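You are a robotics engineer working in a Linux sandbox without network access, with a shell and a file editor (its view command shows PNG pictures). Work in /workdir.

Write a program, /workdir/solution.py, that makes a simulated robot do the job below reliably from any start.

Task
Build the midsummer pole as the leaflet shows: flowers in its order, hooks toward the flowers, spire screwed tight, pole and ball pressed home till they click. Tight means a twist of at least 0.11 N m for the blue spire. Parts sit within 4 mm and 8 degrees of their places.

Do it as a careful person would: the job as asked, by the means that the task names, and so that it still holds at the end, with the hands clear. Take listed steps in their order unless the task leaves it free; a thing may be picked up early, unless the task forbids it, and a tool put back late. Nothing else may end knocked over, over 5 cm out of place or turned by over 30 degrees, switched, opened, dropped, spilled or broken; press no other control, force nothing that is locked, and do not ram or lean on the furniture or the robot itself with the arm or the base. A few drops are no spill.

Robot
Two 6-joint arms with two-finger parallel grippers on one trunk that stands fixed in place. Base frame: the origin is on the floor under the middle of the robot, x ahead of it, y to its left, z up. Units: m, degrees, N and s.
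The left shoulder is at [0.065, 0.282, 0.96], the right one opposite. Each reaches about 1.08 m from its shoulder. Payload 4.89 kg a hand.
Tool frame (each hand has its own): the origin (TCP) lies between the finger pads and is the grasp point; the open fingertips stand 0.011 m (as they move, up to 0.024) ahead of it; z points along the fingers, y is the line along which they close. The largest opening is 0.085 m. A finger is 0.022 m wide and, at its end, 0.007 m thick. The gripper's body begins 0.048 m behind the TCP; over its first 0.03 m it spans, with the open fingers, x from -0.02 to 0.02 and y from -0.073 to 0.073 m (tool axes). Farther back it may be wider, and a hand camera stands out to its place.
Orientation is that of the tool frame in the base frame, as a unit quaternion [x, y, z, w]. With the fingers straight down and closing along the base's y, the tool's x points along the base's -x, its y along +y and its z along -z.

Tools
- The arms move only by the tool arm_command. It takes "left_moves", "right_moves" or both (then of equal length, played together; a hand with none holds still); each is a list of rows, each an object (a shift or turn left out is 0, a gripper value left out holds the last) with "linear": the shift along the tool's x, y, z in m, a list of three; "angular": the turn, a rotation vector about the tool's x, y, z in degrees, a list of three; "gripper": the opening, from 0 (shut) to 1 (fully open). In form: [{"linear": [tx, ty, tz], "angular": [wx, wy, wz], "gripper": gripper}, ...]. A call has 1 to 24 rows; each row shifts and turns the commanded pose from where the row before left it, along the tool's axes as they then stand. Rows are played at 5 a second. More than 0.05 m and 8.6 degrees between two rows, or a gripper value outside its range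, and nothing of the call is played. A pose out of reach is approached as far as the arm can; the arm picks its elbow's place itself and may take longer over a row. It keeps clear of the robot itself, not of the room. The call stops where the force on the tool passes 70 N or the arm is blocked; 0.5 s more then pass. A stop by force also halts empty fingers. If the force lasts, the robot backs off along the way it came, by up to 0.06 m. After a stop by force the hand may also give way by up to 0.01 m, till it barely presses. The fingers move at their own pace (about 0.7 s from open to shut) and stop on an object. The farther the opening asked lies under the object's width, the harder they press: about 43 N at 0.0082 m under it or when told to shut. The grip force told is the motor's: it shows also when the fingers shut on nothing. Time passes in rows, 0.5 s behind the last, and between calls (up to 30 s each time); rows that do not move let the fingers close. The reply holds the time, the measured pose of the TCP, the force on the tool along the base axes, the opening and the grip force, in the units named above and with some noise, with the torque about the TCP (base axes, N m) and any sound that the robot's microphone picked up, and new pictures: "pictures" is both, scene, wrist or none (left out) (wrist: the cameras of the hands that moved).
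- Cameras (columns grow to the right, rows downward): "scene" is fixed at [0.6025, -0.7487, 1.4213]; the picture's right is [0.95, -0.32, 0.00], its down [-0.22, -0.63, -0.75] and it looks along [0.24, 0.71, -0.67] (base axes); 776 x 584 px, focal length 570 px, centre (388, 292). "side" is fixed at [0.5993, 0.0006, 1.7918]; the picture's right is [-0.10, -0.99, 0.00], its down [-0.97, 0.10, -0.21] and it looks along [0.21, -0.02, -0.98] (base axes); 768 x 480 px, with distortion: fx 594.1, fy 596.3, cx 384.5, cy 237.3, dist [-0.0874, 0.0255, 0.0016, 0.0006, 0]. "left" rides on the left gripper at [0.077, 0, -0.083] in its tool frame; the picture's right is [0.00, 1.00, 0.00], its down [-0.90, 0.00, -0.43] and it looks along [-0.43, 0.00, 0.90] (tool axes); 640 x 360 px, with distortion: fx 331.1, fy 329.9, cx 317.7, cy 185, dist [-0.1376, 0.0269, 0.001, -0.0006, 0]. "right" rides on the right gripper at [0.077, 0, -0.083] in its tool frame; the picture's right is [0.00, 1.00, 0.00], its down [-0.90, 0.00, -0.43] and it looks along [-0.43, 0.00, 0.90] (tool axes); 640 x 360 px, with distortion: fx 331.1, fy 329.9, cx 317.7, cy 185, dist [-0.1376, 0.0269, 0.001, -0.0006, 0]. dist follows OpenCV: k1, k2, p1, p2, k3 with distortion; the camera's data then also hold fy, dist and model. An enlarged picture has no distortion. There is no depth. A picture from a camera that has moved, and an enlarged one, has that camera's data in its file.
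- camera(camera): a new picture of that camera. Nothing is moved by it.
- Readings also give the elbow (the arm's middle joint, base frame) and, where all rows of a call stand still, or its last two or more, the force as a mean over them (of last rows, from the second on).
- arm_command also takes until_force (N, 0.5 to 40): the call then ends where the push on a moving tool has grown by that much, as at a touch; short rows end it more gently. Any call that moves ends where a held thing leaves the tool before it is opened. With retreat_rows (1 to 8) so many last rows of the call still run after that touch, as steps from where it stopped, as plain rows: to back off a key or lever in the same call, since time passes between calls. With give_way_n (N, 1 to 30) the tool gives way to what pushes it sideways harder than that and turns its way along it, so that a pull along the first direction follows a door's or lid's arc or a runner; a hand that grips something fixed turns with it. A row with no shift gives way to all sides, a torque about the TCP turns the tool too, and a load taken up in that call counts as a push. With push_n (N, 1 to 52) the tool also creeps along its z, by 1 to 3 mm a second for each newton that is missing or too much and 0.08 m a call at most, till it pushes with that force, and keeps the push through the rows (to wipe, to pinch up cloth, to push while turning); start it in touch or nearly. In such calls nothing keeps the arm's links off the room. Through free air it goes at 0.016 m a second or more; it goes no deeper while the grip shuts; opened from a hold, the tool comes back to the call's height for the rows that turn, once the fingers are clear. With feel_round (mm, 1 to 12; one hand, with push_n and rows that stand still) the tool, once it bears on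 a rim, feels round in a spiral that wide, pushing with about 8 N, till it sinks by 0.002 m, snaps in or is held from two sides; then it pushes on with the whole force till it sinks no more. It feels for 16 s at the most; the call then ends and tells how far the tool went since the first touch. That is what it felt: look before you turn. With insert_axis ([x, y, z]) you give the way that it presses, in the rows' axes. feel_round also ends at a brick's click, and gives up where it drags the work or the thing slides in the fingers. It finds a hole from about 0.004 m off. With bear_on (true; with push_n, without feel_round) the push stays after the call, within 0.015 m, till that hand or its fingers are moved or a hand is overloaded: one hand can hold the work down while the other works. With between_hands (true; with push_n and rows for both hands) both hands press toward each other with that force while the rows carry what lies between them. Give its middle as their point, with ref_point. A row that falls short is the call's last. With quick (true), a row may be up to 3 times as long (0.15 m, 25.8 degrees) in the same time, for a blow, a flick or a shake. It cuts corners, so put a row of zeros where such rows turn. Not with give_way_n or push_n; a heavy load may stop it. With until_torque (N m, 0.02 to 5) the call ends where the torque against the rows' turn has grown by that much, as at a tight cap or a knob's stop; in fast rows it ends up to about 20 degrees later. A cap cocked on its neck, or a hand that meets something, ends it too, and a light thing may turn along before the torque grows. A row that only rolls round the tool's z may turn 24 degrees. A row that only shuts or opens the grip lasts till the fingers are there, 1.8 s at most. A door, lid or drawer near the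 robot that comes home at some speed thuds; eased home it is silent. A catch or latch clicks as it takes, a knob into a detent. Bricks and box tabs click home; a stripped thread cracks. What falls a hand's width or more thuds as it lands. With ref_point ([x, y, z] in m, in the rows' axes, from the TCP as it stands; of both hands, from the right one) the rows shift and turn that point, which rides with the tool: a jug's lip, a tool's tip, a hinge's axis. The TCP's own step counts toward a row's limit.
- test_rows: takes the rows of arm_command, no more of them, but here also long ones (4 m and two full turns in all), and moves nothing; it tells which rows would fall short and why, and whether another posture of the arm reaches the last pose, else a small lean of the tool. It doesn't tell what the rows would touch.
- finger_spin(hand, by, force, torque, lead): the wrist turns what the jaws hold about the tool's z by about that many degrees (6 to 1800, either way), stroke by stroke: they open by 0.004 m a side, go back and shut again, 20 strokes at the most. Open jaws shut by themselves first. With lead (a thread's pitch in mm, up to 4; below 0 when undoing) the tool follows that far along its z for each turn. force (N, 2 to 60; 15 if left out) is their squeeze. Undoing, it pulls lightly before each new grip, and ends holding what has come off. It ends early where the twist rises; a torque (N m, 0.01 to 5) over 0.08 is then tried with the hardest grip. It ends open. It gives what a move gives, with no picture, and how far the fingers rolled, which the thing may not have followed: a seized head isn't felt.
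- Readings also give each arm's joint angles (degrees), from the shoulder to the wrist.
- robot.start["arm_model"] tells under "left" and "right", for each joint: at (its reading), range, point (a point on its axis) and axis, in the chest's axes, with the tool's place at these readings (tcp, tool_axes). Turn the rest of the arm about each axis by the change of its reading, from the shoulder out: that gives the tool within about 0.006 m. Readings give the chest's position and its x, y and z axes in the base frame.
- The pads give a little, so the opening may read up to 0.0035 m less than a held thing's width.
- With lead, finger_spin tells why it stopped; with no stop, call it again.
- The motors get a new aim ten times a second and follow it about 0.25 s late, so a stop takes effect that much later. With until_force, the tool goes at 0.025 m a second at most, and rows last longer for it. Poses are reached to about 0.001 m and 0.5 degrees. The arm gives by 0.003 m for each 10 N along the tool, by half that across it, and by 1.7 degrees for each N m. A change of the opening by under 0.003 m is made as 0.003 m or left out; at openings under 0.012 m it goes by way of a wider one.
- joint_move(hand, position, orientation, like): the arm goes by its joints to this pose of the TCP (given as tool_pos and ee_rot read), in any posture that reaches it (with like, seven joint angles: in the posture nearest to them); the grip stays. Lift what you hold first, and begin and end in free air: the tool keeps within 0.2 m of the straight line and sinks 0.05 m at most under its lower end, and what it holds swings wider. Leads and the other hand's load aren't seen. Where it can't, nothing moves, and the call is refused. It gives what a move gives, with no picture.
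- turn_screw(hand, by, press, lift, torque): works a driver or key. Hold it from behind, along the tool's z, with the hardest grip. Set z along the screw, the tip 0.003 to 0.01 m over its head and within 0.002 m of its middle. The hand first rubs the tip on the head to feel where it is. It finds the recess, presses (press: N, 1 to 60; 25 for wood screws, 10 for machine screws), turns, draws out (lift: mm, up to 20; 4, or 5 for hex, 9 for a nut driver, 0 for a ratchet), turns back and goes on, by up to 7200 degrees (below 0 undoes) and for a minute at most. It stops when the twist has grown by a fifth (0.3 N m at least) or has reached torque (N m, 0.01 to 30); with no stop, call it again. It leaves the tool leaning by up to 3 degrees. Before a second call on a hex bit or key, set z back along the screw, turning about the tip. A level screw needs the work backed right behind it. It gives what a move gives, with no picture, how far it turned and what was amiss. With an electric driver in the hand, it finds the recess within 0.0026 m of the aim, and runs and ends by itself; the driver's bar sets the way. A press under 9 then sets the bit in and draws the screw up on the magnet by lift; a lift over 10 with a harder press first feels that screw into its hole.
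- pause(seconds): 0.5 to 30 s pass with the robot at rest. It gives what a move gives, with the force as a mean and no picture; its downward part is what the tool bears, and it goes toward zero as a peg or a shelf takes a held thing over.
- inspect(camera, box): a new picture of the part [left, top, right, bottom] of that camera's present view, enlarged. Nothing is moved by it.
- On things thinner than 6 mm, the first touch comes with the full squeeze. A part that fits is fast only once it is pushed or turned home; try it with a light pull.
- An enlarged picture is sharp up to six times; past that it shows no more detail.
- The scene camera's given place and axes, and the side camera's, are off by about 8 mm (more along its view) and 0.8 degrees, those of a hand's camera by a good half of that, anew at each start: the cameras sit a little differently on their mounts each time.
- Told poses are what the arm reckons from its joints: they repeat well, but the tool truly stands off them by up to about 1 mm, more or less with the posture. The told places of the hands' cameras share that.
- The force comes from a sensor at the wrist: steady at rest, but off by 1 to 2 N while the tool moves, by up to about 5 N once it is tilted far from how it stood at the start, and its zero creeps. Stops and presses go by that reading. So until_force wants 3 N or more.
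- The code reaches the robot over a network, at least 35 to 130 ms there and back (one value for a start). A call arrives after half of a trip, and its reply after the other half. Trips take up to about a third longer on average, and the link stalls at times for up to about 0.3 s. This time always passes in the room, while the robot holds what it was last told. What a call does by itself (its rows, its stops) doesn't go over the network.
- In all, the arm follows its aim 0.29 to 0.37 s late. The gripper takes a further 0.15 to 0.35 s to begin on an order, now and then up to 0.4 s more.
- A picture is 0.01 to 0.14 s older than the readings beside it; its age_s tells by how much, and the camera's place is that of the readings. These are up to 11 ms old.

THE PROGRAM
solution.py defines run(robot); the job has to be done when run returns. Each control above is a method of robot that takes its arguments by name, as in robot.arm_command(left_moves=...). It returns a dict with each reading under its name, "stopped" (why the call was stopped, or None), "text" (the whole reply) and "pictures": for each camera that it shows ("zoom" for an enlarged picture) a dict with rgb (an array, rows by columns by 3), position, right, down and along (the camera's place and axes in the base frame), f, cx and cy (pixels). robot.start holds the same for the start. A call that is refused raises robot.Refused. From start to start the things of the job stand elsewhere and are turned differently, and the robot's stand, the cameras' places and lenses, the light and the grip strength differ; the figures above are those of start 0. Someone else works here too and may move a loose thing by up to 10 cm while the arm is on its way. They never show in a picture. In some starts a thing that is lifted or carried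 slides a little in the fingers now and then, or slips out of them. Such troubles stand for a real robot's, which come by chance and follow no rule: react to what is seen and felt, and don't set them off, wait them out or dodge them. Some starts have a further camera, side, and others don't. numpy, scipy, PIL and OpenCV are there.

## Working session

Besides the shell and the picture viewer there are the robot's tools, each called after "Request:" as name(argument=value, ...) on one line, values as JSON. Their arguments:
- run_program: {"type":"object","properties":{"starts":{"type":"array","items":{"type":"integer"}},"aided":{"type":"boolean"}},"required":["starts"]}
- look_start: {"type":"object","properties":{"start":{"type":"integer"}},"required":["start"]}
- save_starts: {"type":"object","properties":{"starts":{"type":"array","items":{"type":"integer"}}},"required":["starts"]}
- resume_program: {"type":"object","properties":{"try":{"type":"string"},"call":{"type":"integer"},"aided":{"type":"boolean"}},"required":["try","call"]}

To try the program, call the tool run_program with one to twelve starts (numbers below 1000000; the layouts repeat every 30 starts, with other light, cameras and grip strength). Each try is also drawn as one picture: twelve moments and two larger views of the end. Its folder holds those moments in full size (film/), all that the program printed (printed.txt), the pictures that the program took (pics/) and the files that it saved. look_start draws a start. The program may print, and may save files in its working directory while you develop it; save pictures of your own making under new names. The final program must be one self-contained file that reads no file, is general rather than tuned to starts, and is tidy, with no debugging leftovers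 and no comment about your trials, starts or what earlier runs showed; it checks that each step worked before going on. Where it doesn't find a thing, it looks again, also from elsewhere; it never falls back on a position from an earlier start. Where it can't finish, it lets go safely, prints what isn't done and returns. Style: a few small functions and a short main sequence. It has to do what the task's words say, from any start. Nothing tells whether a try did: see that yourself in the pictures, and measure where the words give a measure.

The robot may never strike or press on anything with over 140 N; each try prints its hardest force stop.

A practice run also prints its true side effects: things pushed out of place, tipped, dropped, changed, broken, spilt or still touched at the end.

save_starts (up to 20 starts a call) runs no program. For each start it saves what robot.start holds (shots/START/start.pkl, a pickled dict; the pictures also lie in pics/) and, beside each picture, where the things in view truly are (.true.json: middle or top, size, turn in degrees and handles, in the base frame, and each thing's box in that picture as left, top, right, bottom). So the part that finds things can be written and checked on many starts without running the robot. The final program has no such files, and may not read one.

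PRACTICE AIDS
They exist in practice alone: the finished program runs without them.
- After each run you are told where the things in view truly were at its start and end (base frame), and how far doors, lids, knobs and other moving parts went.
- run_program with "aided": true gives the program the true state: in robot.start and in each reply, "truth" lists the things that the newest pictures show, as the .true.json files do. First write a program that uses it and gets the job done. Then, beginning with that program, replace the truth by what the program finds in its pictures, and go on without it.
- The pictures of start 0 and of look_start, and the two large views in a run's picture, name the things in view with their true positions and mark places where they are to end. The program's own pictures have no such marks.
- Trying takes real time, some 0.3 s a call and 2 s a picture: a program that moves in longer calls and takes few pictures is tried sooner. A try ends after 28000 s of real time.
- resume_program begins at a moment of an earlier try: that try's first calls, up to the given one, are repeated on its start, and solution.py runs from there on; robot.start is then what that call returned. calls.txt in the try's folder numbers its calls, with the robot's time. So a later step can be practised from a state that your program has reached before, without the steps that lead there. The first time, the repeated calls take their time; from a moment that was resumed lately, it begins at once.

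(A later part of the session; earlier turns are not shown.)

```bash
cd /workdir; cat dev/src/e_bench.py
```

```text
# ---------------------------------------------------------------- the bench

# Points looked at from above: x, y (both for the left hand), azimuth and tilt. Later rounds look from elsewhere.
LOOKOUTS = [((.84, .27, -45, 6), (.98, .27, 0, 8), (.77, .20, 0, -12)),
            ((.72, .08, 10, -12), (.90, .42, -20, 10), (.88, .02, -70, 15))]
CALIBRATION = ((-20, 8), (15, 30), (-60, 40))     # azimuths and tilts from which the foot is looked at
ELBOW_ROOM = .17    # least distance between the two arms' middle lines


class Bench:
    """The two arms, the parts, and what is known about where they are."""

    def __init__(self, robot):
        self.arms = [Arm(robot, 'left'), Arm(robot, 'right')]
        self.foot, self.parts = leaflet()
        self.racks = [Part('rack', kind) for kind in RACKS]

    def other(self, arm):
        return self.arms[arm is self.arms[0]]

    def obstacles(self, without=None):
        absent = [without] + [arm.part for arm in self.arms]
        return np.vstack([apply(part.pose, part.kind.solid) for part in [self.foot] + self.racks + self.parts
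                          if part.pose is not None and part not in absent] or [np.zeros((0, 3))])

    def spacing(self, arm, pose):
        """How far the arm is from the other one when its tool has that pose."""
        other = self.other(arm)
        return cdist(arm.posture(pose)[2], other.posture(other.pose)[2]).min()

    def routes(self, arm, target, opening):
        """Yields routes to the target with the least room along them: first the short ones that keep well clear."""
        points = self.obstacles()

        def room(pose):
            free = min(arm.room(pose, opening, points), self.spacing(arm, pose) - ELBOW_ROOM + .025)
            if not arm.part:
                return free
            load = np.array([[arm.part.kind.solid.min(0), arm.part.kind.solid.max(0)]])
            return min(free, gap(points, pose @ inv(arm.hold), load))

        ends, others = [(end[:3, 3], room(end) - 2 * MM) for end in (arm.pose, target)], []
        for back, rise in sorted(product((0, .1, .2, .3), (0, .05, .1, .16, .24, .32)), key=norm):
            poses = arm.route(target, (-back, 0, rise))
            rooms, fault = [room(pose) for pose in poses], 0
            for pose, left in zip(poses[:-2], rooms):
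                wanted = min(.025, *(free + .1 * norm(pose[:3, 3] - end) for end, free in ends))
                fault += max(wanted - left, 0) + .01 * (arm.strain(pose) > 100)
            if fault:
                others.append((fault, poses, min(rooms)))
            else:
                yield poses, min(rooms)
        yield from (option[1:] for option in sorted(others, key=lambda option: option[0]))

    def go(self, arm, target, opening=None):
        """Takes the best route that the arm can follow, by feel if it may touch; tells whether there was one."""
        for poses, room in self.routes(arm, target, opening or arm.opening):
            if arm.can_follow(poses):
                if arm.follow(poses, opening, **({'until_force': 12} if room < 0 else {})):
                    return True
                raise Mishap(f'the {arm.side} arm was stopped on its way')
        return False

    def reach(self, arm, target, opening=None):
        """Goes to the target, after sending the other hand home if it is in the way; tells whether it could."""
        other = self.other(arm)
        if min(self.spacing(arm, pose) for pose in arm.route(target)) > ELBOW_ROOM and self.go(arm, target, opening):
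            return True
        if not other.part:
            self.go(other, other.home)
        return self.go(arm, target, opening)

    def travel(self, arm, target, opening=None):
        if not self.reach(arm, target, opening):
            raise Mishap(f'the {arm.side} arm finds no way')

    def look(self, arm, point, distance, azimuth, tilt, height=1):
        """A picture of the point; the hand leans more or keeps farther off where it has to."""
        points = self.obstacles()
        poses = [arm.eye_on(point, distance + farther, azimuth * arm.outward, tilt + more)
                 for more, farther in product((0, 15, 30, 45), (0, .06, .12))]
        if not any(arm.strain(pose) < 100 and arm.room(pose, 85, points) > .02 and self.reach(arm, pose)
                   for pose in poses):
            self.travel(arm, arm.home)
        return arm.view(point, height)

    def overviews(self):
        """Yields rounds of pictures of the whole table."""
        for lookouts in LOOKOUTS:
            yield [self.look(arm, (x, y * arm.outward - .04, TABLE), .45, azimuth, tilt)
                   for arm in self.arms for x, y, azimuth, tilt in lookouts]

    def vacancy(self, kind):
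        """A test of whether such a part, at some pose, would rest on something without being in it."""
        tree = cKDTree(self.obstacles())

        def vacant(pose):
            body = apply(pose, kind.solid)
            below = (*kind.middle(pose)[:2], body[:, 2].min())
            borne = below[2] < TABLE + .012 or tree.query(below)[0] < 6 * MM
            return borne and np.mean(tree.query(body, distance_upper_bound=4 * MM)[0] < 1) < .4
        return vacant

    def take_stock(self, views):
        """Finds the racks and the loose parts that stand as supplied, the surest first."""
        loose = self.racks + [part for part in self.parts if not part.placed]
        for part in loose:
            part.found = None
        matches = [(kind, match) for kind in dict.fromkeys(part.kind for part in loose)
                   for match in search(kind, views, possible=self.vacancy(kind)) if match.share > .38]
        for kind, match in sorted(matches, key=lambda pair: -pair[1].share):
            part = next((part for part in loose if part.kind is kind and part.found is None), None)
            taken = [other.kind.middle(other.found) for other in loose[len(RACKS):] if other.found is not None]
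            alone = kind in RACKS or apart(kind.middle(match.pose), taken, .045)
            if part and alone and self.vacancy(kind)(match.pose):
                part.found = match.pose

    def examine(self, kind, spot):
        """Looks at the spot from three sides for such a part, which may lean any way."""
        arm, vacant = self.arms[int(spot[1] < self.foot.pose[1, 3])], self.vacancy(kind)
        views = [self.look(arm, spot, .24, azimuth, tilt, .06 + np.ptp(kind.solid, axis=0).max())
                 for azimuth, tilt in ((-55, 20), (0, -5), (45, 15))]
        leads = search(kind, views, kind.resting({*kind.lies, *range(0, 181, 30)}, (0, 11, 24)),
                       lambda pose: norm(kind.middle(pose) - spot) < .05 and vacant(pose))
        matches = [fit_freely(kind, lead.pose, views) for lead in leads[:10]]
        best = best_of(match for match in matches if vacant(match.pose))
        upright = best_of(lead for lead in leads if lead.pose[2, 2] > .999)
        return best if best.share > upright.share + .05 else upright

    def find(self, part):
        """Looks for a part that is not where it was: it may lie any way up on the table, the foot or a rack."""
        kind, spots = part.kind, []
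        for views in self.overviews():
            self.take_stock(views)
            part.found = None
            leads = search(kind, views, kind.resting((0, *kind.lies), (0, 24)), self.vacancy(kind))
            best, most = Match(), len(spots) + 6
            for spot in (kind.middle(lead.pose) for lead in leads if lead.share > .17):
                if best.share < .62 and len(spots) < most and apart(spot, spots, .03):
                    best = best_of([best, self.examine(kind, spot)])
                    spots.append(spot)
            if best.share > .45:
                part.found = best.pose
                return
        raise Mishap(f'the {part.name} is not found')

    def find_foot(self, views):
        """Looks for the foot anew, near where it was."""
        before = self.foot.pose
        match = best_of([fit_resting(FOOT, before, views)]
                        + search(FOOT, views, possible=lambda pose: close(pose, before, 150, 60)))
        if match.share > .2:
            self.foot.found = match.pose

    def survey(self):
        """Calibrates the cameras on the foot, then finds the parts."""
        for views in self.overviews():
            foot = best_of(match for view in views for match in search(FOOT, [view]))
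            if foot.share > .3:
                break
        else:
            raise Mishap('the foot is not found')
        closer = [[self.look(arm, apply(foot.pose, (-.02, 0, .024)), .32, azimuth, tilt, .22)
                   for azimuth, tilt in CALIBRATION] for arm in self.arms]
        guess = max(foot.pose, foot.pose @ shift(-.04) @ turn('z', 180),
                    key=lambda pose: sum(fit_resting(FOOT, pose, [view]).share for view in sum(closer, [])))
        mounts, self.foot.found = calibrate(guess, [closer[0] + views[:3], closer[1] + views[3:]])
        for arm, mount in zip(self.arms, mounts):
            arm.mount = mount
        self.take_stock(views)


# ---------------------------------------------------------------- choosing a grip

REGRIPS = 4     # how often a part may be put down on its way


@dataclass
class Plan:
    """How to move a part from where it is."""
    cost: float
    arm: Arm
    grip: Grip
    take: np.ndarray        # the tool's pose on the part where it is
    hold: np.ndarray        # and where it goes, which may differ by a symmetry of the part
    stopover: np.ndarray    # where it goes, if that is not its seat


def handling(bench, part, pose, ways, rise=45):
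    """For each way (an arm and a grip) to hold the part at that pose: its cost, and the tool's pose on the part."""
    points = np.vstack([bench.obstacles(without=part), apply(pose, part.kind.solid)])
    points = points[norm(points - pose[:3, 3], axis=1) < .45]

    def best(arm, grip):
        options = [(np.inf, None)]
        for hold in part.kind.turns @ grip.pose:
            tool = pose @ hold
            if abs(tool[2, 1]) < .3 and tool[2, 2] < .1:
                strain = max(arm.strain(tool), arm.strain(shift(z=rise * MM) @ tool))
                room = strain < 100 and min(arm.room(at, grip.opening, points) for at in (tool, tool @ STANDOFF)) / MM
                if room >= 1:
                    options.append((strain + 30 * abs(tool[2, 1]) + max(5 - room, 0) ** 2, hold))
        return min(options, key=lambda option: option[0])

    costs, holds = zip(*(best(*way) for way in ways))
    return np.array(costs), holds


def stopovers(bench, part):
    """Poses in which the part could be put down on the roomiest patches of the table near it."""
    tree = cKDTree(bench.obstacles(without=part)[:, :2])
    spots = sorted(block(range(690, 850, 50), range(-480, 481, 40), (0,)),
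                   key=lambda spot: norm((spot - part.pose[:3, 3])[:2]) - 5 * min(tree.query(spot[:2])[0], .1))
    rests = part.kind.resting((0,) * (not part.kind.stands) + part.kind.lies)

    def free(pose):
        body = apply(pose, part.kind.solid)[:, :2]
        return tree.query(body)[0].min() > .015 and body[:, 0].min() > .63 and np.abs(body[:, 1]).max() < .54

    return [pose for rest, yaw in product(rests, range(0, 360, 30))
            for pose in islice(filter(free, (shift(*spot) @ turn('z', yaw) @ rest for spot in spots)), 3)]


def cheapest(bench, part, limit, poses=()):
    """The best plan with grips ranked below the limit: to the seat, or to a stopover that leads there."""
    ways = [(arm, grip) for arm in bench.arms for grip in part.kind.grips if grip.rank < limit]
    ranks = np.array([grip.rank for _, grip in ways])
    first, takes = handling(bench, part, part.pose, ways)
    first -= [10 * part.pose[1, 3] * arm.outward for arm, _ in ways]
    direct, holds = handling(bench, part, part.seat, ways, part.kind.depth + 3)
    direct += np.where(ranks < UNFIT, ranks, np.inf)
    goals = [(direct, holds, None)]
    if poses:
        costs, holds = zip(*(handling(bench, part, pose, ways) for pose in poses))
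        onward = direct     # what is left to do once the part is held in each way
        for _ in range(REGRIPS):
            by_stopover = costs + np.min(costs + onward, 1, keepdims=True) + ranks / 10 + 15
            onward = np.minimum(direct, by_stopover.min(0))
        goals += zip(by_stopover, holds, poses)
    onward, holds, stopover = min(goals, key=lambda goal: min(first + goal[0]))
    k = np.argmin(first + onward)
    return Plan(first[k] + onward[k], *ways[k], takes[k], holds[k], stopover)


def plan(bench, part):
    """The plainest plan that is good enough."""
    best = cheapest(bench, part, SPARE)
    if best.cost > SPARE:
        best = cheapest(bench, part, UNFIT)
    if best.cost > 40:
        best = cheapest(bench, part, np.inf, stopovers(bench, part))
    if best.cost == np.inf:
        part.found = None
        raise Mishap(f'there is no way to take the {part.name}')
    return best
```

```bash
cd /workdir; cat dev/src/f_job.py
```

```text
# ---------------------------------------------------------------- the steps

TIGHT = .13     # twist (N m) that has to be felt on the spire
GIVE = .4 * MM  # how far a newton bends the arm and the pole
STROKE = (1, 2, 4, 6, 9, *range(12, 69, 4), 70, 71)      # degrees, eased at both ends


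def approach(bench, part):
    """Brings a hand before the part and looks closely where it is; gives the plan for it."""
    kind = part.kind
    for _ in range(6):
        if part.found is None:
            bench.find(part)
        first, views = plan(bench, part), []
        arm, ready = first.arm, part.pose @ first.take @ STANDOFF
        if kind is POLE:    # only its square top shows how it is turned
            views = [bench.look(arm, apply(part.pose, (0, 0, .2)), .24, azimuth, 25, .12) for azimuth in (-35, 10)]
        bench.travel(arm, ready, first.grip.opening)
        views.append(arm.view(kind.middle(part.pose), .04 + np.ptp(kind.solid[:, 1:], axis=0).max()))
        match = fit_resting(kind, part.pose, views)
        needed = .3 if norm(kind.middle(match.pose) - kind.middle(part.pose)) < 4 * MM else .55
        part.found = match.pose if match.matched[-1] > needed * (match.looked[-1] + 10) else None
        if part.found is not None:
            for way in plan(bench, part), first:
                if way.arm is arm and close(ready, part.pose @ way.take @ STANDOFF, 15, 16):
                    return way
    raise Mishap(f'the {part.name} is not seen clearly')


def grasp(bench, part):
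    """Closes a hand on the part; gives the plan for it."""
    way = approach(bench, part)
    arm, target = way.arm, part.pose @ way.take
    arm.move(target @ STANDOFF, opening=way.grip.opening)
    arm.move(target, until_force=8)
    arm.part, arm.grip, arm.hold, arm.heard = part, way.grip, way.hold, ''
    if close(arm.pose, target, 3, 3):
        arm.set_fingers(0)
    if abs(arm.opening - way.grip.width) > 4:
        let_go(arm)
        part.found = None
        raise Mishap(f'the fingers missed the {part.name}')
    return way


def check_grip(arm):
    if not arm.holding:
        raise Mishap(f'the {arm.part.name} is not in the hand')


def withdraw(arm):
    """Lifts the held part clear of what it rests on, or off its seat."""
    kind, seat = arm.part.kind, arm.part.seat
    off = kind.middle(arm.pose @ inv(arm.hold)) - kind.middle(seat)
    clear = shift(z=(kind.depth + kind.waits[1]) * MM - off[2]) @ arm.pose
    if norm(off[:2]) > .015 or off[2] < -.015:
        arm.move(shift(z=.045) @ arm.pose)
    elif any(arm.move(clear, until_force=8) for _ in range(2)):     # letting up on a push also ends a move
        arm.move(shift(*-kind.waits[0] * MM * seat[:3, 0]) @ arm.pose, until_force=8)


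def let_go(arm):
    arm.set_fingers(min(arm.grip.opening, arm.grip.width + 10))
    arm.part = None
    arm.move(arm.pose @ STANDOFF)


def put_down(bench, arm, pose):
    bench.travel(arm, shift(z=.04) @ pose @ arm.hold)
    check_grip(arm)
    arm.follow(line(arm.pose, (0, 0, -.045), 3), until_force=4)
    arm.part.found = None if arm.part.kind is BALL else pose    # the ball may roll
    let_go(arm)


def lay_aside(bench, arm):
    """Puts the held part down on a free patch of the table, upright if it can; or else where it came from."""
    for pose in stopovers(bench, arm.part):
        _, (hold,) = handling(bench, arm.part, pose, [(arm, arm.grip)])
        if hold is not None:
            arm.hold = hold
            return put_down(bench, arm, pose)
    put_down(bench, arm, arm.part.found)


def fetch(bench, part):
    """Gets the part into a hand that can mount it, with a change of grip on the table if need be; gives the arm."""
    for _ in range(REGRIPS + 2):
        way = grasp(bench, part)
        withdraw(way.arm)
        check_grip(way.arm)
        if way.stopover is not None:
            put_down(bench, way.arm, way.stopover)
        elif part.kind is BALL and part.found[2, 2] < .999:     # only standing shows just where its hole is
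            lay_aside(bench, way.arm)
        else:
            return way.arm
    raise Mishap(f'there is no grip to mount the {part.name} with')


def watch(bench, arm, part):
    """Sets the other hand's camera on the seat, about square to the working hand."""
    other = bench.other(arm)
    working = heading((part.seat @ arm.hold)[:3, 2])
    azimuth = arm.outward * np.clip(arm.outward * working + 100, 25, 80)
    spot = apply(part.seat, (0, 0, (part.kind.depth + 15) * MM))
    tilts = (62, 52, 42) if part.kind is BALL else (42, 52, 62)     # seen from above, a finger hides the ball's neck
    poses = [other.eye_on(spot, distance, azimuth, tilt) for distance, tilt in product((.33, .38, .45), tilts)]
    pose = max(poses, key=lambda pose: min(bench.spacing(other, pose), ELBOW_ROOM) - (other.strain(pose) > 100))
    if not close(other.pose, pose, 20, 8):
        bench.travel(other, pose)


def register(bench, parent, views):
    """Finds the parent, with what is on it, in the views, and trims each view to agree with that."""
    shape = [(colour, apply(inv(parent.pose) @ part.pose, cloud)) for part in [bench.foot] + bench.parts
             if part is parent or part.parent is parent and part.placed for colour, cloud in part.kind.shape]
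    freedom = (8, 8, 0, 0, 0, 5 * (parent.kind.symmetry == 360))
    match = refit(shape, parent.pose, views, shift(*parent.pose[:3, 3]), freedom, [np.eye(4)], drift=.7)
    if match.share < .3:
        bench.find_foot([arm.view(bench.foot.pose[:3, 3], 1) for arm in bench.arms])
        raise Mishap(f'the {parent.name} is not where it was')
    if parent.kind in BARS:
        bench.foot.found = shift(*(match.pose - parent.pose)[:3, 3]) @ bench.foot.pose
        parent.settle(match.pose)
    else:
        bench.foot.found = match.pose @ inv(parent.pose) @ bench.foot.pose
    for view, drift in zip(views, match.drifts):
        view.pose = inv(drift) @ view.pose


def measure(bench, arm, part):
    """Sees the part, in the hand or on its seat, from the working hand and from the side; gives its pose."""
    kind = part.kind

    def expected():
        return arm.pose @ inv(arm.hold) if arm.part else part.seat

    watch(bench, arm, part)
    spot = (apply(part.seat, (0, 0, kind.depth * MM)) + apply(expected(), (0, 0, kind.waist * MM / 2))) / 2
    views = [hand.view(spot, .12 + np.ptp(kind.solid[:, 1]) / 4) for hand in (arm, bench.other(arm))]
    register(bench, part.parent, views)
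    guess = expected()
    frame = shift(*kind.middle(guess)) @ turn('z', heading(arm.pose[:3, 2]))
    freedom = (6, 3, 6, 2, 6, 6 * bool(kind.symmetry))
    jumps = [shift(z=-sag * MM) for sag in ((0, 7, 14, 21) if arm.part else (0, -7))]
    if kind is BALL:    # it can roll any way between the fingers
        freedom = (6, 3, 6, 8, 8, 0)
        jumps += [turn('xy', *lean) for lean in product((-20, 0, 20), repeat=2)]
    match = refit(kind.shape, guess, views, frame, freedom, jumps)
    if match.share < .25:
        raise Mishap(f'the {part.name} is not seen')
    return match.pose


def align(bench, arm, part):
    """Brings the part before its seat and finds how it sits in the fingers."""
    kind = part.kind
    waiting = shift(-kind.waits[0] * MM, 0, (kind.depth + kind.waits[1]) * MM)
    for _ in range(4):
        before = part.seat @ waiting @ arm.hold
        bench.travel(arm, before)
        check_grip(arm)
        arm.hold = inv(measure(bench, arm, part)) @ arm.pose
        if close(before, part.seat @ waiting @ arm.hold, 5, 7):
            return
    raise Mishap(f'the {part.name} does not hold still')


def lower(arm, part):
    """Lowers the part onto its seat, feeling for the way in if it catches."""
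    kind = part.kind

    def offset():
        return (arm.pose @ inv(arm.hold) - part.seat)[:3, 3]

    def seated():
        return abs(offset()[2]) < 5.5 * MM and norm(offset()[:2]) < 4.5 * MM

    if not arm.move(part.seat @ shift(z=(kind.depth + min(kind.waits[1], 3)) * MM) @ arm.hold, until_force=5):
        raise Mishap(f'the {part.name} met something')
    for _ in range(2):
        way = offset()[2] + 1.5 * MM
        slow = min(way, .024)
        poses = line(arm.pose, (0, 0, -slow), 1.5)
        arm.follow(poses + line(poses[-1], (0, 0, slow - way), 5), until_force=6)
        check_grip(arm)
        if not seated():
            arm.follow([arm.pose] * 3, push_n=6, feel_round=3, insert_axis=(-arm.pose[2, :3]).tolist())
        if seated():
            return
        if offset()[2] < 5.5 * MM:
            break
    raise Mishap(f'the {part.name} does not go in')


def click(arm, part):
    for force in (18, 25, 32):
        if 'snap' not in arm.heard:
            arm.follow(line(arm.pose, (0, 0, -.016), 1), until_force=force)
    if 'snap' not in arm.heard:
        raise Mishap(f'the {part.name} did not click')


def stroke(bench, arm, part):
    """Turns the spire by one stroke; gives the twist that it ends against, or None if the grip is poor."""

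    def turned(angles):
        axis = shift(*part.seat[:3, 3])
        return [axis @ turn('z', -angle) @ inv(axis) @ arm.pose for angle in angles]

    def give_way(force):    # the spire pulls the shut fingers toward its true axis
        across = arm.pose[:3, 1] * (1, 1, 0)
        bench.foot.found = shift(*GIVE * (force @ across) * across) @ bench.foot.pose

    start = shift(*part.seat[:3, 3]) @ turn('z', 35 - 20 * arm.outward) @ arm.grip.pose
    arm.move(start)
    if not close(arm.pose, start, 1.2, 2):
        arm.move(start)
    force = arm.force
    arm.set_fingers(0)
    if abs(arm.opening - arm.grip.width) > 2:
        return None
    give_way(arm.force - force)
    stopped = not arm.follow(turned(STROKE), until_torque=.2)
    if stopped:     # a stop backs off a little
        arm.follow(turned((2.5, 5)))
    force, twist = arm.force, arm.twist
    arm.set_fingers(arm.grip.width + 10)
    give_way(force - arm.force)
    return stopped * (twist - arm.twist)


def screw(bench, arm, part):
    """Turns the spire down until two strokes in a row end against more than the twist asked, and lets go."""
    bench.travel(bench.other(arm), bench.other(arm).home)
    arm.set_fingers(arm.grip.width + 10)
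    for _ in range(3):
        twists = [0]
        while len(twists) < 25 and min(twists[-2:]) < TIGHT and (twist := stroke(bench, arm, part)) is not None:
            twists.append(twist)
        let_go(arm)
        bench.find_foot([bench.look(arm, bench.foot.pose[:3, 3], .42, -15, 10)])    # it may have turned along
        part.found = part.seat
        if min(twists[-2:]) >= TIGHT:
            return
        bench.travel(arm, part.seat @ arm.hold @ STANDOFF)
        arm.move(part.seat @ arm.hold, until_force=8)
    let_go(arm)
    part.found = None
    raise Mishap('the spire does not get tight')


def confirm(bench, arm, part):
    """Checks by eye that a part that is only set in, or hung on, sits in its place."""
    part.found = measure(bench, arm, part)
    joint = shift(z=min(part.kind.waist, part.kind.depth) * MM)
    if not close(part.found @ joint, part.seat @ joint, 4, 7):
        raise Mishap(f'the {part.name} is not in its place')


def mount(bench, part, new_grip):
    arm = next((arm for arm in bench.arms if arm.part), None)
    if arm and new_grip:
        lay_aside(bench, arm)
    if not arm or new_grip:
        arm = fetch(bench, part)
    align(bench, arm, part)
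    lower(arm, part)
    part.found = part.seat
    if part.kind is SPIRE:
        screw(bench, arm, part)
    elif part.kind.clicks:
        click(arm, part)
        let_go(arm)
    else:
        let_go(arm)
        confirm(bench, arm, part)
    part.settle(part.found)


def install(bench, part):
    """Mounts the part; after a mishap it draws back and tries again, and after two it takes a new grip."""
    for attempt in range(6):
        try:
            return mount(bench, part, attempt % 2 == 0 or part.kind is BALL)
        except Mishap as trouble:
            print(f'Trouble: {trouble}.')
            for arm in bench.arms:
                if arm.holding:
                    withdraw(arm)
                elif arm.part:
                    part.found = part.seat if norm((arm.pose - part.seat)[:2, 3]) < .06 else None
                    let_go(arm)
    raise Mishap(f'the {part.name} could not be mounted')


def review(bench):
    """Looks the work over, twice where in doubt; gives the parts that have come out of their holes or off their hooks."""

    def seen(part):
        middle = part.kind.middle(part.pose)
        views = [arm.view(middle, .12) for arm in bench.arms]
        return fit(part.kind.shape, part.pose, views, shift(*middle), (3, 3, 3, 3, 3, 3), (5, 3, 2, 1.2), .7).share > .25

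    doubtful = [part for part in bench.parts if part.kind.stands and not part.kind.clicks]
    for azimuth, tilt in ((-25, 40), (-50, 30)):
        if doubtful:
            spot = apply(bench.foot.pose, (-.03, 0, .12))
            bench.find_foot([bench.look(arm, spot, .38, azimuth, tilt) for arm in bench.arms])
            doubtful = [part for part in doubtful if not seen(part)]
    return doubtful


def stand_back(bench):
    """Puts down what is still in a hand, and takes both hands clear."""
    for arm in sorted(bench.arms, key=lambda arm: arm.part is None):
        try:
            if arm.part:
                lay_aside(bench, arm)
            bench.travel(arm, arm.home)
        except (Mishap, arm.robot.Refused) as trouble:
            print(f'The {arm.side} hand could not be taken clear: {trouble}.')


def run(robot):
    bench = Bench(robot)
    try:
        bench.survey()
        for part in bench.parts:
            install(bench, part)
        missing = review(bench)
        for part in missing:
            part.placed, part.found = False, None
        for part in missing:
            install(bench, part)
    except (Mishap, robot.Refused) as trouble:
        print(f'Stopped: {trouble}. Not done:', ', '.join(part.name for part in bench.parts if not part.placed))
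    stand_back(bench)
```

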